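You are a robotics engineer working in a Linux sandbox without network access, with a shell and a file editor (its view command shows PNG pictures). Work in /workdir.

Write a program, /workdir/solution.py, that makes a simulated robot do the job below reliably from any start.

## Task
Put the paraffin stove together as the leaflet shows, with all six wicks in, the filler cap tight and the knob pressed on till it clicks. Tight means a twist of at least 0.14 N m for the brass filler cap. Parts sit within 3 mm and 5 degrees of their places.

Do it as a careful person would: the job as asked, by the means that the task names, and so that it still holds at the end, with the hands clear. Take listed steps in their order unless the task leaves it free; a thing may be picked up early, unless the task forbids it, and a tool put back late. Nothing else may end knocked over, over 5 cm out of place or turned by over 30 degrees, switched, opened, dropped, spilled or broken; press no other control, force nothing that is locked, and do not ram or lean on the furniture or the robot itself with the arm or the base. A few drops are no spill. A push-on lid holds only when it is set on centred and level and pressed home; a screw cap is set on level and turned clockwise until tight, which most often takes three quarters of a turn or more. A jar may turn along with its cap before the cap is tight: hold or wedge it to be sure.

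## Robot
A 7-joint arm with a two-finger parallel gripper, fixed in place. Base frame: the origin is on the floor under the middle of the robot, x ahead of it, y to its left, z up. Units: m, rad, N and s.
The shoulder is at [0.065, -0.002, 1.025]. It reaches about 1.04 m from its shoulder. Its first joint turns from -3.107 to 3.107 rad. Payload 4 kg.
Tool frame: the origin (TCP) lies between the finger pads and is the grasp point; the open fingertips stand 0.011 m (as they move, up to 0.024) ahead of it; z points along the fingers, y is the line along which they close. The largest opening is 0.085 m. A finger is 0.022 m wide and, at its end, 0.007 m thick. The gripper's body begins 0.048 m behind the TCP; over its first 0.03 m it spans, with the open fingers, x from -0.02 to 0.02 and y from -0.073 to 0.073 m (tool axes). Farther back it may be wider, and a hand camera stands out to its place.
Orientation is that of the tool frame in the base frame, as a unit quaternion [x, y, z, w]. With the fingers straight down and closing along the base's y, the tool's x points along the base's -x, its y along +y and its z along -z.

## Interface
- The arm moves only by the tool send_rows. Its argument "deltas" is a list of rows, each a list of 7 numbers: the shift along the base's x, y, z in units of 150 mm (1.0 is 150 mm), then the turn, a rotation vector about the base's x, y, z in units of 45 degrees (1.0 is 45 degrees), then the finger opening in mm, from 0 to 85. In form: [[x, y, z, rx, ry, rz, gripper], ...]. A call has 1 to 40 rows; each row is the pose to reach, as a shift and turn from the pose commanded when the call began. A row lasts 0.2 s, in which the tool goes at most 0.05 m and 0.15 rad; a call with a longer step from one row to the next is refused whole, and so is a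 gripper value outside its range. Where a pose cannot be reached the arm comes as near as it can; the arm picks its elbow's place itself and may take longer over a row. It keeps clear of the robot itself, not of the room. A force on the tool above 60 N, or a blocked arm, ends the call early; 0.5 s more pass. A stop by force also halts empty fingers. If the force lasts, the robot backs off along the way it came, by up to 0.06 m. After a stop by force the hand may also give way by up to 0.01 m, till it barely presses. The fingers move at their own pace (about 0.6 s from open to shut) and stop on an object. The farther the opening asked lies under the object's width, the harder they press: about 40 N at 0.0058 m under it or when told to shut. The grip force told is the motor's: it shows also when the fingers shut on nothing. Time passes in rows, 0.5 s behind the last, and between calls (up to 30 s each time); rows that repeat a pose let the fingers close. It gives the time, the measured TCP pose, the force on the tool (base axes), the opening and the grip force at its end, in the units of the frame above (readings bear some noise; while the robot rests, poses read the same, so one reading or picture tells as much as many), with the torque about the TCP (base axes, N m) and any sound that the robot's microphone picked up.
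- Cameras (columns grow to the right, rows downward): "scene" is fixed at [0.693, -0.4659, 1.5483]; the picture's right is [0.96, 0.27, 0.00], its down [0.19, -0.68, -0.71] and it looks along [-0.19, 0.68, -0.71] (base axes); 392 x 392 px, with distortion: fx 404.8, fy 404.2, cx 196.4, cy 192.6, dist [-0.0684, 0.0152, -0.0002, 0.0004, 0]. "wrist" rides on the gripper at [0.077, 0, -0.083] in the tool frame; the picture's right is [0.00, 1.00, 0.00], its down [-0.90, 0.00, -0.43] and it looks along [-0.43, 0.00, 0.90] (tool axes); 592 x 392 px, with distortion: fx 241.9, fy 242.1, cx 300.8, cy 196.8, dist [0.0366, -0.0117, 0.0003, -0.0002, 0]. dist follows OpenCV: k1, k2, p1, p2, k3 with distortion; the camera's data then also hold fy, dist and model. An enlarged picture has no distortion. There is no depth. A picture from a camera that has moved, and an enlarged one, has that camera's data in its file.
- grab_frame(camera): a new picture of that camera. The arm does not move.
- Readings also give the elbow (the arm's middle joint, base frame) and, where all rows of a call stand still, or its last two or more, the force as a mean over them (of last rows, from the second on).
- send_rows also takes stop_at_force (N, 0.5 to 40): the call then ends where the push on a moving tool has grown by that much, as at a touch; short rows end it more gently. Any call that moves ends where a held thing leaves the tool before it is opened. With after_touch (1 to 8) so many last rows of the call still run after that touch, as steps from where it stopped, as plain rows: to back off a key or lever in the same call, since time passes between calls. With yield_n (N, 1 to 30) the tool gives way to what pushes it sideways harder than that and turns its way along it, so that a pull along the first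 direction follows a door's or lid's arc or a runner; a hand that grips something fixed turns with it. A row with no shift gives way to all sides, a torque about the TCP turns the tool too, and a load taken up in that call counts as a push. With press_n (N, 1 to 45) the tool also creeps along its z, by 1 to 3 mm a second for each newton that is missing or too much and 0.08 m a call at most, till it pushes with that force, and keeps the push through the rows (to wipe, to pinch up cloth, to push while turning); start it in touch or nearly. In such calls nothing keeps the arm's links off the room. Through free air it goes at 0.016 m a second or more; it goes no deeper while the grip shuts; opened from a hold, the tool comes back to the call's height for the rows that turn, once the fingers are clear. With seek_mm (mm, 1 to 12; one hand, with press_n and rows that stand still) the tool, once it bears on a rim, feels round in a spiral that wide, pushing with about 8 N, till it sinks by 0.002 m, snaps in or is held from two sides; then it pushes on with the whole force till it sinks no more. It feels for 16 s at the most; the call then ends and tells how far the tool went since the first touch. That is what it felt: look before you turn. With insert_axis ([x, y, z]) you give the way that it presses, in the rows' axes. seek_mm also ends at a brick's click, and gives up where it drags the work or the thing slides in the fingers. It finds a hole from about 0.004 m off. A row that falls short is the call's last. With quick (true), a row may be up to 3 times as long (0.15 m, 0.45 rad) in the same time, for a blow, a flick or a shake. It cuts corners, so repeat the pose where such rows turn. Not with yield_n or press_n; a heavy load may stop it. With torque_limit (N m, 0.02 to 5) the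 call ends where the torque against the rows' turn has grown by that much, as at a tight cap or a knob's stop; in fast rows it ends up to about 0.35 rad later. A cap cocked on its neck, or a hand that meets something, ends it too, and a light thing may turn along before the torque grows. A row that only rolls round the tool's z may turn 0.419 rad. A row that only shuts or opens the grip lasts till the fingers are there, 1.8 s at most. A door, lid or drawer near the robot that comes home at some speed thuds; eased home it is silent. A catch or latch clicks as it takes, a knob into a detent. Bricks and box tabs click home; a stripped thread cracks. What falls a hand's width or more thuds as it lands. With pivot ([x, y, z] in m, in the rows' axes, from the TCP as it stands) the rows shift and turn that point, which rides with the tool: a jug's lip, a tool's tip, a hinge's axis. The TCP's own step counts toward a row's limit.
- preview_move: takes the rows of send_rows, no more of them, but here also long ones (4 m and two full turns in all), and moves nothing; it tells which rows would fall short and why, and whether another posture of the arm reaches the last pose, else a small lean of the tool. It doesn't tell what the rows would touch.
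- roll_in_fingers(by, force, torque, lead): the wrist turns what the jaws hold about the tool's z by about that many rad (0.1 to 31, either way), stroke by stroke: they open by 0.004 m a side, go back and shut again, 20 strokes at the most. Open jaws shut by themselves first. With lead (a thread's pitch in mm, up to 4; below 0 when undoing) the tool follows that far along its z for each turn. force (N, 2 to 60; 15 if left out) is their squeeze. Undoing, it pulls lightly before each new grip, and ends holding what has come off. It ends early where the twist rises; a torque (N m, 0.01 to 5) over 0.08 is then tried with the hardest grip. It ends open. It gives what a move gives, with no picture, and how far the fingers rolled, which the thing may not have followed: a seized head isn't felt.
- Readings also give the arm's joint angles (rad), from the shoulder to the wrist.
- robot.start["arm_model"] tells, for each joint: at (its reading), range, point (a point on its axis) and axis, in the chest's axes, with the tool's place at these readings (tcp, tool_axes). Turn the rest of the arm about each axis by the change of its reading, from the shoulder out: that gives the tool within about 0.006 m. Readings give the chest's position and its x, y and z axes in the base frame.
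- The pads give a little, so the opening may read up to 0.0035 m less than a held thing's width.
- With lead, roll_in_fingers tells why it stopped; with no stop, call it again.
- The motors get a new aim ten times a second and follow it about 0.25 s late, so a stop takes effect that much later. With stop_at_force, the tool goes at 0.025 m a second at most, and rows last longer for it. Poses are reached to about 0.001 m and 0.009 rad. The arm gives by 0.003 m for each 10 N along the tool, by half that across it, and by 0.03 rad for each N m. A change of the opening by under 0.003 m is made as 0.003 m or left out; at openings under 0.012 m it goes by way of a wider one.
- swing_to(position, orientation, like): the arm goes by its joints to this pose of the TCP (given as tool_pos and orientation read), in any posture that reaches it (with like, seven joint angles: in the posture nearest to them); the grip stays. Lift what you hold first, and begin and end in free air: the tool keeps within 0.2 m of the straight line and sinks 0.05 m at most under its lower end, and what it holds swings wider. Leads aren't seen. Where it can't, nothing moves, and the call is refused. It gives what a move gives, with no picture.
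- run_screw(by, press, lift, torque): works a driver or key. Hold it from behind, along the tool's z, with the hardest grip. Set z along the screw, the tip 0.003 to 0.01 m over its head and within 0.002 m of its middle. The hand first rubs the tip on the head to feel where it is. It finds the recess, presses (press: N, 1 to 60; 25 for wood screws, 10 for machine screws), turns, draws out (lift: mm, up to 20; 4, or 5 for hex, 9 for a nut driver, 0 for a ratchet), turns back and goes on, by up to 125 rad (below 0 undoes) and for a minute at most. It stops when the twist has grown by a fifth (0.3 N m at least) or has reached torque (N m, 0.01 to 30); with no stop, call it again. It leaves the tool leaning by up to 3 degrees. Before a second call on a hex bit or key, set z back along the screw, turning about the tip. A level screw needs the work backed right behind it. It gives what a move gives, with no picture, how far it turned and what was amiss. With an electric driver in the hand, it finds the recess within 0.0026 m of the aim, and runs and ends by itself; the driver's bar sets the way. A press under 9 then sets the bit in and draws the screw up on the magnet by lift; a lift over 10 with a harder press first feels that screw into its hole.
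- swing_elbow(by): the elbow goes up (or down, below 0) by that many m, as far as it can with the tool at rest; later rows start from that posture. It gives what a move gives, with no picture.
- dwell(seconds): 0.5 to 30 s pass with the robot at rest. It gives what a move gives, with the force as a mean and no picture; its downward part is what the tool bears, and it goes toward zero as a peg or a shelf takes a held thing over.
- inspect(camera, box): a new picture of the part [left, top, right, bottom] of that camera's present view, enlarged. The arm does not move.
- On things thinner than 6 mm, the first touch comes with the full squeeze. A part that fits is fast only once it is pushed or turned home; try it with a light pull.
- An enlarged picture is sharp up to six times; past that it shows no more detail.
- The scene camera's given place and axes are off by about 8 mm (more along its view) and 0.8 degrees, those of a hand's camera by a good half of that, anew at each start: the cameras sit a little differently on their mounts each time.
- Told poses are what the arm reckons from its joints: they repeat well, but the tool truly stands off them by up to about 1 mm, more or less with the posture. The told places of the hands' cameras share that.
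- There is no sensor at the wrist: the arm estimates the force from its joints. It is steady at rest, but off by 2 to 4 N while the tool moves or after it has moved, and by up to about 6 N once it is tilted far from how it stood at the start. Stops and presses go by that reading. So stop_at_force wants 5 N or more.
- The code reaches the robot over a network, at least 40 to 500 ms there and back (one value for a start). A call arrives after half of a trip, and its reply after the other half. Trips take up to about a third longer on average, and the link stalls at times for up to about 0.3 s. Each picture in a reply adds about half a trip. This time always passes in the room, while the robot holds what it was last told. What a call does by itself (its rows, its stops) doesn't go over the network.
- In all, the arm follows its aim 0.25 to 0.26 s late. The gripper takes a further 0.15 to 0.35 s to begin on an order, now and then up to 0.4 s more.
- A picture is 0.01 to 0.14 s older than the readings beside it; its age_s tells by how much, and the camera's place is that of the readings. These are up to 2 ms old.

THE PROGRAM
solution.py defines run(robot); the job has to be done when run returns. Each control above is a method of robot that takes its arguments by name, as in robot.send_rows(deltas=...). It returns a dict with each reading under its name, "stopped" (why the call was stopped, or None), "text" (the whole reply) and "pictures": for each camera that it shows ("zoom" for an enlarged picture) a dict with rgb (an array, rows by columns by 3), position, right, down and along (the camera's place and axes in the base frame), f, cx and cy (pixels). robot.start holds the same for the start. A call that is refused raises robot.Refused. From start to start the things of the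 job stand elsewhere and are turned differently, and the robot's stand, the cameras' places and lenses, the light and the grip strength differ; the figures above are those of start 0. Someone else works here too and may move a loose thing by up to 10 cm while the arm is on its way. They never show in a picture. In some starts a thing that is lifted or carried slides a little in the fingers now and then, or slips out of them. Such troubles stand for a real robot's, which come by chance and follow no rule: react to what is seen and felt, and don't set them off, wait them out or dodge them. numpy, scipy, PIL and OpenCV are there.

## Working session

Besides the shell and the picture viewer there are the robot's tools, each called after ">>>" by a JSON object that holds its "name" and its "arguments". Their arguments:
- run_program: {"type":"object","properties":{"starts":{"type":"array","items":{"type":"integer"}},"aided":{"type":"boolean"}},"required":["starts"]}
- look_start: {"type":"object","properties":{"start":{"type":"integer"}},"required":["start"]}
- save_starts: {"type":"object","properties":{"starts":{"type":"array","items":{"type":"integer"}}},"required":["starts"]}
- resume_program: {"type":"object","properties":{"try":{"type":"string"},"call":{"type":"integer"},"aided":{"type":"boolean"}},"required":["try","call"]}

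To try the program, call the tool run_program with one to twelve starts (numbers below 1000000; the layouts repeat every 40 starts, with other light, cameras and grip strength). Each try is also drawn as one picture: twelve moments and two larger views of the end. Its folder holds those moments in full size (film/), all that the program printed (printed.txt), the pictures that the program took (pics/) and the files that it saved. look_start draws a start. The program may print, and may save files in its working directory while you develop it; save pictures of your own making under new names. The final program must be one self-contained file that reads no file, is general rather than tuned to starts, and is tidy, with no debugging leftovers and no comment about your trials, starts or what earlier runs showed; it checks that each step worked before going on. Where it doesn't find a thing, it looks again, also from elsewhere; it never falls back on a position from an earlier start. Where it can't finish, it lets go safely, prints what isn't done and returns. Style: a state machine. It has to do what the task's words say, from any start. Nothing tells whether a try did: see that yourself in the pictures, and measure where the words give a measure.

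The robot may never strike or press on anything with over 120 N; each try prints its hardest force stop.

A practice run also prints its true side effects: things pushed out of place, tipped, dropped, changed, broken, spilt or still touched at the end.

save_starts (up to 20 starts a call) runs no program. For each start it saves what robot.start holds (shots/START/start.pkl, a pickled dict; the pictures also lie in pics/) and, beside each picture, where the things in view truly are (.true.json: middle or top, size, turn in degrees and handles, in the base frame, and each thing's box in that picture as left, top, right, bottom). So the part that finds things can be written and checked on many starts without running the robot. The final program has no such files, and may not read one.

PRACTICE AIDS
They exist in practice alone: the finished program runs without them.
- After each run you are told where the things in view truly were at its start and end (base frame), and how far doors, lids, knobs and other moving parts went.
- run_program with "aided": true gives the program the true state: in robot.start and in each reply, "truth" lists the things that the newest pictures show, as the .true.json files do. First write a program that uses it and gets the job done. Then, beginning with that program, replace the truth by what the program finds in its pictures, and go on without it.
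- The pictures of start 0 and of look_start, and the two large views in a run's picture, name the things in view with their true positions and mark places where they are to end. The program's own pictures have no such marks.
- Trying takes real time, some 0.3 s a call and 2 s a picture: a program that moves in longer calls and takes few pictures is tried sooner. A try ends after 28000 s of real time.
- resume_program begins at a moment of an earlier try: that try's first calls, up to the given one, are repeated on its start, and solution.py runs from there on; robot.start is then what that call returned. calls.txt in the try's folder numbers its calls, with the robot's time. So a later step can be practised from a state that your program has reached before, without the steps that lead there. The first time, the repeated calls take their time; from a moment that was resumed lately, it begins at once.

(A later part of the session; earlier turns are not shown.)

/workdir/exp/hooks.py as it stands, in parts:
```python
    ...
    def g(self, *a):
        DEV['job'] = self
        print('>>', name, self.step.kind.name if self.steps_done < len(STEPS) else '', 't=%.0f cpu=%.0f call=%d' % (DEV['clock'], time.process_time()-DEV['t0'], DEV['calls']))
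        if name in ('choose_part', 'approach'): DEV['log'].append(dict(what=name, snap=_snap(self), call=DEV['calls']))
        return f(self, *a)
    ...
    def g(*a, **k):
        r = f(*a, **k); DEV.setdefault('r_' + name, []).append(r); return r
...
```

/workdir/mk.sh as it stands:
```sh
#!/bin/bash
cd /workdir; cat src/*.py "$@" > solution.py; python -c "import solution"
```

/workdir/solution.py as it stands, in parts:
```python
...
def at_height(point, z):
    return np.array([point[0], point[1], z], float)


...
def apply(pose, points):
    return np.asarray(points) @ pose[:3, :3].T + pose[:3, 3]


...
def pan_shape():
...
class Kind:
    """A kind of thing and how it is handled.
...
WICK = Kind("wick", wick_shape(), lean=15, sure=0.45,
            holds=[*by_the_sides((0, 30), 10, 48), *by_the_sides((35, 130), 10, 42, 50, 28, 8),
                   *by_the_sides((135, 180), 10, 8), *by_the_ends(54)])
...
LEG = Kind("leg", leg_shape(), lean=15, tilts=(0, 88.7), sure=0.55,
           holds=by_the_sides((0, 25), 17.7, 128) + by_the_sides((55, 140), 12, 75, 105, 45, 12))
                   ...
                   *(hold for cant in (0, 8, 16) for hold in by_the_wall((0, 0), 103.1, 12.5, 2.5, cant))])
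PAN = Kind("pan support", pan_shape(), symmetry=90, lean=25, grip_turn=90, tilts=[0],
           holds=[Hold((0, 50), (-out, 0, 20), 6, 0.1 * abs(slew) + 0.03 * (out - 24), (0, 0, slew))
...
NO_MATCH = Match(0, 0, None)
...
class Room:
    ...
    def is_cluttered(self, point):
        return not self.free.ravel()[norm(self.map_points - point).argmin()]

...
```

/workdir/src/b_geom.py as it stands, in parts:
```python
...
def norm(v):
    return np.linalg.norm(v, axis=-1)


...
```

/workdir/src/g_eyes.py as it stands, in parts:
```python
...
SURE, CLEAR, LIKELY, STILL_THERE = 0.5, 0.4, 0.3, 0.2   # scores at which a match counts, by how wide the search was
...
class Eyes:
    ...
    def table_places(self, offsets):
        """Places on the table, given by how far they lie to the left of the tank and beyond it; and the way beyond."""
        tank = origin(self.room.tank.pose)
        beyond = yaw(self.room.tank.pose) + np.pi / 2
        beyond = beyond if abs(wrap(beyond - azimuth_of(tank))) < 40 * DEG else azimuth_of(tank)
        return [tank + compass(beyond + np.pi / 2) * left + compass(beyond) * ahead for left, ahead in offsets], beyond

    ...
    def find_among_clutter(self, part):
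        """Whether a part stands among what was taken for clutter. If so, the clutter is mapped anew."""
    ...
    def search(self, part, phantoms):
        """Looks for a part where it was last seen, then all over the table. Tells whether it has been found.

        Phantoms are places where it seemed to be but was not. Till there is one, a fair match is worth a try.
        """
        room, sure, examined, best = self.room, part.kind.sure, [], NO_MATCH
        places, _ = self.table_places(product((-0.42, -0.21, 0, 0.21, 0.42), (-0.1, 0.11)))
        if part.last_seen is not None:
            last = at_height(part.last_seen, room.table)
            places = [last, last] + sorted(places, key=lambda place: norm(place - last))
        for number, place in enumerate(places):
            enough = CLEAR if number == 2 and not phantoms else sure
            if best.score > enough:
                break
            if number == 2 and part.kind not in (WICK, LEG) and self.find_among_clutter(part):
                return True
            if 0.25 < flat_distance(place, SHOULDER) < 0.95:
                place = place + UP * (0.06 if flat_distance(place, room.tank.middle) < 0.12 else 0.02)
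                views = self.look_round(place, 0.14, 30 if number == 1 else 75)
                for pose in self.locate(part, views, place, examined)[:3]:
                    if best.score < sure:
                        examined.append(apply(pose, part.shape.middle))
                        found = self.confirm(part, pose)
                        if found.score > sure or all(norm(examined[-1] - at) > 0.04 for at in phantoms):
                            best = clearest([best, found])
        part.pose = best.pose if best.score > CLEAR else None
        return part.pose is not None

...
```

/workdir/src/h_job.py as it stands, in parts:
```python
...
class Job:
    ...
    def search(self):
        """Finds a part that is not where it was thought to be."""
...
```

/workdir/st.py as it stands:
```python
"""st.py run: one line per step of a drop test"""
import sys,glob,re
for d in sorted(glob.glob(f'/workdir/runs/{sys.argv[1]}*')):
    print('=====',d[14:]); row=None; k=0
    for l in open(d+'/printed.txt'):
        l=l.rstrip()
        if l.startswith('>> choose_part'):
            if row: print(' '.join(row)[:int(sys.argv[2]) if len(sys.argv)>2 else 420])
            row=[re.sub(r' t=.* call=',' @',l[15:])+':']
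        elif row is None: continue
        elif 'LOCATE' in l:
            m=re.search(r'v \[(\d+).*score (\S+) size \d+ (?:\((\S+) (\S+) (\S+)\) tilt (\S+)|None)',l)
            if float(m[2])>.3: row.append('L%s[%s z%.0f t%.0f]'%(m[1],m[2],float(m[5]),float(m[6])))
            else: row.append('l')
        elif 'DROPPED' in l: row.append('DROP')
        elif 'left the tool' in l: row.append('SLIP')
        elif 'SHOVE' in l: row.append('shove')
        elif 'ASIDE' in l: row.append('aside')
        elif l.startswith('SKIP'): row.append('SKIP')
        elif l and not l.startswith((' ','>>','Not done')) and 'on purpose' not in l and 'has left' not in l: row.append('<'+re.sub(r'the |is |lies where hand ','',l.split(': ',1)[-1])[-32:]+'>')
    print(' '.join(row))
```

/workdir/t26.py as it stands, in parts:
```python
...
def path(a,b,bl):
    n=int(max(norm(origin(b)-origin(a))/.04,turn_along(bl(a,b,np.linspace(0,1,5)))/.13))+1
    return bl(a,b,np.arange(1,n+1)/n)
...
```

>>> {"name": "run_program", "arguments": {"starts": [200,203,206,209,212,215], "aided": true}}

```text
start 200: the program ran to its end; ended at 1106 s after 548 calls; force stops 0; side effects: none; picture: runs/032_start200/film.png
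truly, at the start (base frame, m): stove tank middle [0.576, 0.366, 0.79], turned -48.0 degrees; cotton wick middle [0.235, 0.527, 0.772], turned -44.0 degrees; cotton wick middle [0.265, 0.498, 0.772], turned -44.0 degrees; cotton wick middle [0.295, 0.468, 0.772], turned -44.0 degrees; cotton wick middle [0.325, 0.439, 0.772], turned -44.0 degrees; cotton wick middle [0.355, 0.41, 0.772], turned -44.0 degrees; cotton wick middle [0.265, 0.558, 0.772], turned -44.0 degrees; stove leg middle [0.326, 0.5, 0.818], turned -44.0 degrees; stove leg middle [0.356, 0.47, 0.818], turned -44.0 degrees; stove leg middle [0.386, 0.441, 0.818], turned -44.0 degrees; inner burner sleeve middle [0.55, 0.174, 0.77], turned -64.0 degrees; outer burner sleeve middle [0.641, 0.137, 0.775], turned -44.0 degrees; green chimney middle [0.463, 0.529, 0.787], turned -43.0 degrees; black top ring middle [0.828, 0.17, 0.748], turned -44.0 degrees; pan support middle [0.38, 0.693, 0.755], turned 145.0 degrees; brass filler cap middle [0.799, -0.022, 0.748], turned 68.0 degrees
truly, at the end (base frame, m): stove tank middle [0.58, 0.359, 0.79], turned -54.0 degrees; cotton wick middle [0.547, 0.355, 0.822], turned -99.0 degrees; cotton wick middle [0.561, 0.385, 0.822], turned -69.0 degrees; cotton wick middle [0.599, 0.331, 0.822], turned -84.0 degrees; cotton wick middle [0.593, 0.388, 0.822], turned -39.0 degrees; cotton wick middle [0.613, 0.362, 0.822], turned -24.0 degrees; cotton wick middle [0.567, 0.328, 0.822], turned -41.0 degrees; stove leg middle [0.589, 0.277, 0.868], turned -24.0 degrees; stove leg middle [0.505, 0.392, 0.868], turned -130.0 degrees; stove leg middle [0.647, 0.407, 0.868], turned -84.0 degrees; inner burner sleeve middle [0.58, 0.359, 0.855], turned -58.0 degrees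; outer burner sleeve middle [0.58, 0.358, 0.86], turned -25.0 degrees; green chimney middle [0.581, 0.358, 0.872], turned -51.0 degrees; black top ring middle [0.58, 0.357, 0.938], turned -53.0 degrees; pan support middle [0.58, 0.357, 0.941], turned 126.0 degrees; brass filler cap middle [0.512, 0.309, 0.837], turned 105.0 degrees

start 203: the program ran to its end; ended at 1025 s after 579 calls; force stops 0; side effects: none; picture: runs/032_start203/film.png
truly, at the start (base frame, m): stove tank middle [0.371, 0.357, 0.79], turned -45.0 degrees; cotton wick middle [0.04, 0.564, 0.772], turned -50.0 degrees; cotton wick middle [0.067, 0.532, 0.772], turned -50.0 degrees; cotton wick middle [0.094, 0.5, 0.772], turned -50.0 degrees; cotton wick middle [0.121, 0.468, 0.772], turned -50.0 degrees; cotton wick middle [0.147, 0.435, 0.772], turned -50.0 degrees; cotton wick middle [0.074, 0.593, 0.772], turned -50.0 degrees; stove leg middle [0.127, 0.528, 0.818], turned -50.0 degrees; stove leg middle [0.154, 0.496, 0.818], turned -50.0 degrees; stove leg middle [0.181, 0.464, 0.818], turned -50.0 degrees; inner burner sleeve middle [0.47, 0.078, 0.77], turned -51.0 degrees; outer burner sleeve middle [0.399, 0.149, 0.775], turned -42.0 degrees; green chimney middle [0.285, 0.532, 0.787], turned -47.0 degrees; black top ring middle [0.601, 0.163, 0.748], turned -45.0 degrees; pan support middle [0.189, 0.682, 0.755], turned -164.0 degrees; brass filler cap middle [0.507, 0.294, 0.748], turned -37.0 degrees
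truly, at the end (base frame, m): stove tank middle [0.374, 0.354, 0.79], turned -47.0 degrees; cotton wick middle [0.341, 0.347, 0.822], turned -93.0 degrees; cotton wick middle [0.383, 0.385, 0.822], turned -32.0 degrees; cotton wick middle [0.406, 0.361, 0.822], turned -62.0 degrees; cotton wick middle [0.364, 0.322, 0.822], turned -92.0 degrees; stove leg middle [0.392, 0.274, 0.868], turned -48.0 degrees; stove leg middle [0.295, 0.378, 0.868], turned -152.0 degrees; stove leg middle [0.434, 0.409, 0.868], turned -62.0 degrees; inner burner sleeve middle [0.374, 0.353, 0.855], turned -8.0 degrees; outer burner sleeve middle [0.374, 0.354, 0.86], turned -14.0 degrees; green chimney middle [0.373, 0.354, 0.872], turned -66.0 degrees; black top ring middle [0.375, 0.352, 0.938], turned -47.0 degrees; pan support middle [0.374, 0.353, 0.941], turned 132.0 degrees; brass filler cap middle [0.312, 0.297, 0.837], turned -99.0 degrees; red wick knob middle [0.454, 0.329, 0.837], turned -89.0 degrees; leaflet middle [0.555, 0.531, 0.873], turned -45.0 degrees

start 206: the program ran to its end; ended at 1019 s after 550 calls; force stops 0; side effects: none; picture: runs/032_start206/film.png
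truly, at the start (base frame, m): stove tank middle [0.442, 0.357, 0.79], turned -45.0 degrees; cotton wick middle [0.094, 0.504, 0.772], turned -47.0 degrees; cotton wick middle [0.123, 0.473, 0.772], turned -47.0 degrees; cotton wick middle [0.152, 0.442, 0.772], turned -47.0 degrees; cotton wick middle [0.18, 0.412, 0.772], turned -47.0 degrees; cotton wick middle [0.209, 0.381, 0.772], turned -47.0 degrees; cotton wick middle [0.127, 0.534, 0.772], turned -47.0 degrees; stove leg middle [0.184, 0.472, 0.818], turned -47.0 degrees; stove leg middle [0.212, 0.442, 0.818], turned -47.0 degrees; stove leg middle [0.241, 0.411, 0.818], turned -47.0 degrees; inner burner sleeve middle [0.552, 0.071, 0.77], turned -117.0 degrees; outer burner sleeve middle [0.478, 0.16, 0.775], turned -45.0 degrees; green chimney middle [0.308, 0.509, 0.787], turned 45.0 degrees; black top ring middle [0.672, 0.163, 0.748], turned -45.0 degrees; pan support middle [0.208, 0.652, 0.755], turned -54.0 degrees; brass filler cap middle [0.634, -0.066, 0.748], turned 97.0 degrees
truly, at the end (base frame, m): stove tank middle [0.442, 0.355, 0.79], turned -47.0 degrees; cotton wick middle [0.41, 0.347, 0.822], turned -106.0 degrees; cotton wick middle [0.419, 0.379, 0.822], turned -61.0 degrees; cotton wick middle [0.465, 0.331, 0.822], turned -61.0 degrees; cotton wick middle [0.451, 0.386, 0.822], turned -32.0 degrees; cotton wick middle [0.475, 0.363, 0.822], turned -16.0 degrees; cotton wick middle [0.433, 0.323, 0.822], turned -91.0 degrees; stove leg middle [0.461, 0.275, 0.868], turned -31.0 degrees; stove leg middle [0.364, 0.379, 0.868], turned -122.0 degrees; stove leg middle [0.502, 0.412, 0.868], turned -90.0 degrees; inner burner sleeve middle [0.443, 0.356, 0.855], turned -91.0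 degrees; outer burner sleeve middle [0.442, 0.355, 0.86], turned -19.0 degrees; green chimney middle [0.443, 0.356, 0.872], turned 29.0 degrees; black top ring middle [0.443, 0.356, 0.938], turned -47.0 degrees; pan support middle [0.444, 0.356, 0.941], turned -45.0 degrees; brass filler cap middle [0.381, 0.298, 0.837], turned 111.0 degrees

start 209: the program ran to its end; ended at 946 s after 480 calls; force stops 0; side effects: none; picture: runs/032_start209/film.png
truly, at the start (base frame, m): stove tank middle [0.513, 0.357, 0.79], turned -45.0 degrees; cotton wick middle [0.15, 0.55, 0.772], turned -31.0 degrees; cotton wick middle [0.186, 0.529, 0.772], turned -31.0 degrees; cotton wick middle [0.222, 0.507, 0.772], turned -31.0 degrees; cotton wick middle [0.258, 0.485, 0.772], turned -31.0 degrees; cotton wick middle [0.293, 0.464, 0.772], turned -31.0 degrees; cotton wick middle [0.172, 0.588, 0.772], turned -31.0 degrees; stove leg middle [0.244, 0.545, 0.818], turned -31.0 degrees; stove leg middle [0.28, 0.523, 0.818], turned -31.0 degrees; stove leg middle [0.316, 0.501, 0.818], turned -31.0 degrees; inner burner sleeve middle [0.602, 0.059, 0.77], turned 116.0 degrees; outer burner sleeve middle [0.531, 0.14, 0.775], turned 48.0 degrees; green chimney middle [0.418, 0.536, 0.787], turned -45.0 degrees; black top ring middle [0.742, 0.163, 0.748], turned -45.0 degrees; pan support middle [0.392, 0.769, 0.755], turned 122.0 degrees; brass filler cap middle [0.725, -0.026, 0.748], turned -64.0 degrees
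truly, at the end (base frame, m): stove tank middle [0.512, 0.357, 0.79], turned -45.0 degrees; cotton wick middle [0.503, 0.325, 0.822], turned -75.0 degrees; cotton wick middle [0.488, 0.381, 0.822], turned -60.0 degrees; cotton wick middle [0.535, 0.333, 0.822], turned -75.0 degrees; cotton wick middle [0.52, 0.389, 0.822], turned -30.0 degrees; cotton wick middle [0.544, 0.365, 0.822], turned -30.0 degrees; cotton wick middle [0.479, 0.348, 0.822], turned -60.0 degrees; stove leg middle [0.533, 0.278, 0.868], turned -15.0 degrees; stove leg middle [0.433, 0.379, 0.868], turned -120.0 degrees; stove leg middle [0.57, 0.415, 0.868], turned -75.0 degrees; inner burner sleeve middle [0.512, 0.358, 0.855], turned 160.0 degrees; outer burner sleeve middle [0.512, 0.358, 0.86], turned 61.0 degrees; green chimney middle [0.513, 0.358, 0.872], turned -61.0 degrees; black top ring middle [0.511, 0.358, 0.938], turned -45.0 degrees; pan support middle [0.511, 0.359, 0.941], turned 134.0 degrees; brass filler cap middle [0.452, 0.298, 0.837], turned 13.0 degrees

start 212: the program ran to its end; ended at 855 s after 471 calls; force stops 0; side effects: none; picture: runs/032_start212/film.png
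truly, at the start (base frame, m): stove tank middle [0.45, 0.387, 0.79], turned -47.0 degrees; cotton wick middle [0.092, 0.496, 0.772], turned -45.0 degrees; cotton wick middle [0.122, 0.466, 0.772], turned -45.0 degrees; cotton wick middle [0.151, 0.436, 0.772], turned -45.0 degrees; cotton wick middle [0.181, 0.406, 0.772], turned -45.0 degrees; cotton wick middle [0.21, 0.376, 0.772], turned -45.0 degrees; cotton wick middle [0.124, 0.527, 0.772], turned -45.0 degrees; stove leg middle [0.182, 0.467, 0.818], turned -45.0 degrees; stove leg middle [0.212, 0.437, 0.818], turned -45.0 degrees; stove leg middle [0.241, 0.407, 0.818], turned -45.0 degrees; inner burner sleeve middle [0.507, 0.06, 0.77], turned 61.0 degrees; outer burner sleeve middle [0.493, 0.183, 0.775], turned -47.0 degrees; green chimney middle [0.316, 0.525, 0.787], turned 34.0 degrees; black top ring middle [0.69, 0.145, 0.748], turned -45.0 degrees; pan support middle [0.196, 0.728, 0.755], turned 136.0 degrees; brass filler cap middle [0.615, 0.013, 0.748], turned -23.0 degrees
truly, at the end (base frame, m): stove tank middle [0.45, 0.386, 0.79], turned -47.0 degrees; cotton wick middle [0.418, 0.378, 0.822], turned -61.0 degrees; cotton wick middle [0.427, 0.41, 0.822], turned -62.0 degrees; cotton wick middle [0.473, 0.362, 0.822], turned -62.0 degrees; cotton wick middle [0.459, 0.418, 0.822], turned -17.0 degrees; cotton wick middle [0.482, 0.394, 0.822], turned -16.0 degrees; cotton wick middle [0.44, 0.355, 0.822], turned -91.0 degrees; stove leg middle [0.469, 0.307, 0.868], turned -16.0 degrees; stove leg middle [0.372, 0.41, 0.868], turned -120.0 degrees; stove leg middle [0.509, 0.443, 0.868], turned -75.0 degrees; inner burner sleeve middle [0.451, 0.386, 0.855], turned 91.0 degrees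; outer burner sleeve middle [0.45, 0.387, 0.86], turned -33.0 degrees; green chimney middle [0.45, 0.386, 0.872], turned 18.0 degrees; black top ring middle [0.449, 0.387, 0.938], turned -46.0 degrees; pan support middle [0.45, 0.386, 0.941], turned 131.0 degrees; brass filler cap middle [0.389, 0.329, 0.837], turned -39.0 degrees

start 215: the program ran to its end; ended at 3311 s after 1390 calls; force stops 0; side effects: none; picture: runs/032_start215/film.png
truly, at the start (base frame, m): stove tank middle [0.548, 0.392, 0.79], turned -45.0 degrees; cotton wick middle [0.246, 0.535, 0.772], turned -55.0 degrees; cotton wick middle [0.27, 0.501, 0.772], turned -55.0 degrees; cotton wick middle [0.295, 0.466, 0.772], turned -55.0 degrees; cotton wick middle [0.319, 0.432, 0.772], turned -55.0 degrees; cotton wick middle [0.343, 0.398, 0.772], turned -55.0 degrees; cotton wick middle [0.282, 0.56, 0.772], turned -55.0 degrees; stove leg middle [0.331, 0.492, 0.818], turned -55.0 degrees; stove leg middle [0.355, 0.457, 0.818], turned -55.0 degrees; stove leg middle [0.379, 0.423, 0.818], turned -55.0 degrees; inner burner sleeve middle [0.631, 0.104, 0.77], turned -55.0 degrees; outer burner sleeve middle [0.568, 0.172, 0.775], turned 134.0 degrees; green chimney middle [0.419, 0.589, 0.787], turned -53.0 degrees; black top ring middle [0.762, 0.23, 0.748], turned -132.0 degrees; pan support middle [0.317, 0.755, 0.755], turned 170.0 degrees; brass filler cap middle [0.692, 0.053, 0.748], turned -26.0 degrees
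truly, at the end (base frame, m): stove tank middle [0.548, 0.392, 0.79], turned -46.0 degrees; stove leg middle [0.567, 0.312, 0.868], turned -31.0 degrees; stove leg middle [0.469, 0.415, 0.868], turned -136.0 degrees; outer burner sleeve middle [0.547, 0.393, 0.86], turned 147.0 degrees; green chimney middle [0.548, 0.393, 0.872], turned -70.0 degrees; black top ring middle [0.548, 0.393, 0.938], turned -47.0 degrees; pan support middle [0.317, 0.755, 0.755], turned 170.0 degrees; brass filler cap middle [0.487, 0.334, 0.837], turned 19.0 degrees; red wick knob middle [0.628, 0.369, 0.837], turned -94.0 degrees; white bulb guard middle [0.812, -0.064, 0.774], turned -45.0 degrees; hanging bar middle [0.912, 0.064, 0.747], turned 45.0 degrees; clear front pane middle [0.988, -0.026, 0.825], turned 45.0 degrees; hanging bar middle [0.948, 0.028, 0.747], turned 45.0 degrees; brown back panel middle [1.016, -0.054, 0.825], turned 45.0 degrees; drip pan middle [0.919, -0.177, 0.754], turned -45.0 degrees; notched end panel middle [1.044, -0.083, 0.825], turned 45.0 degrees
```

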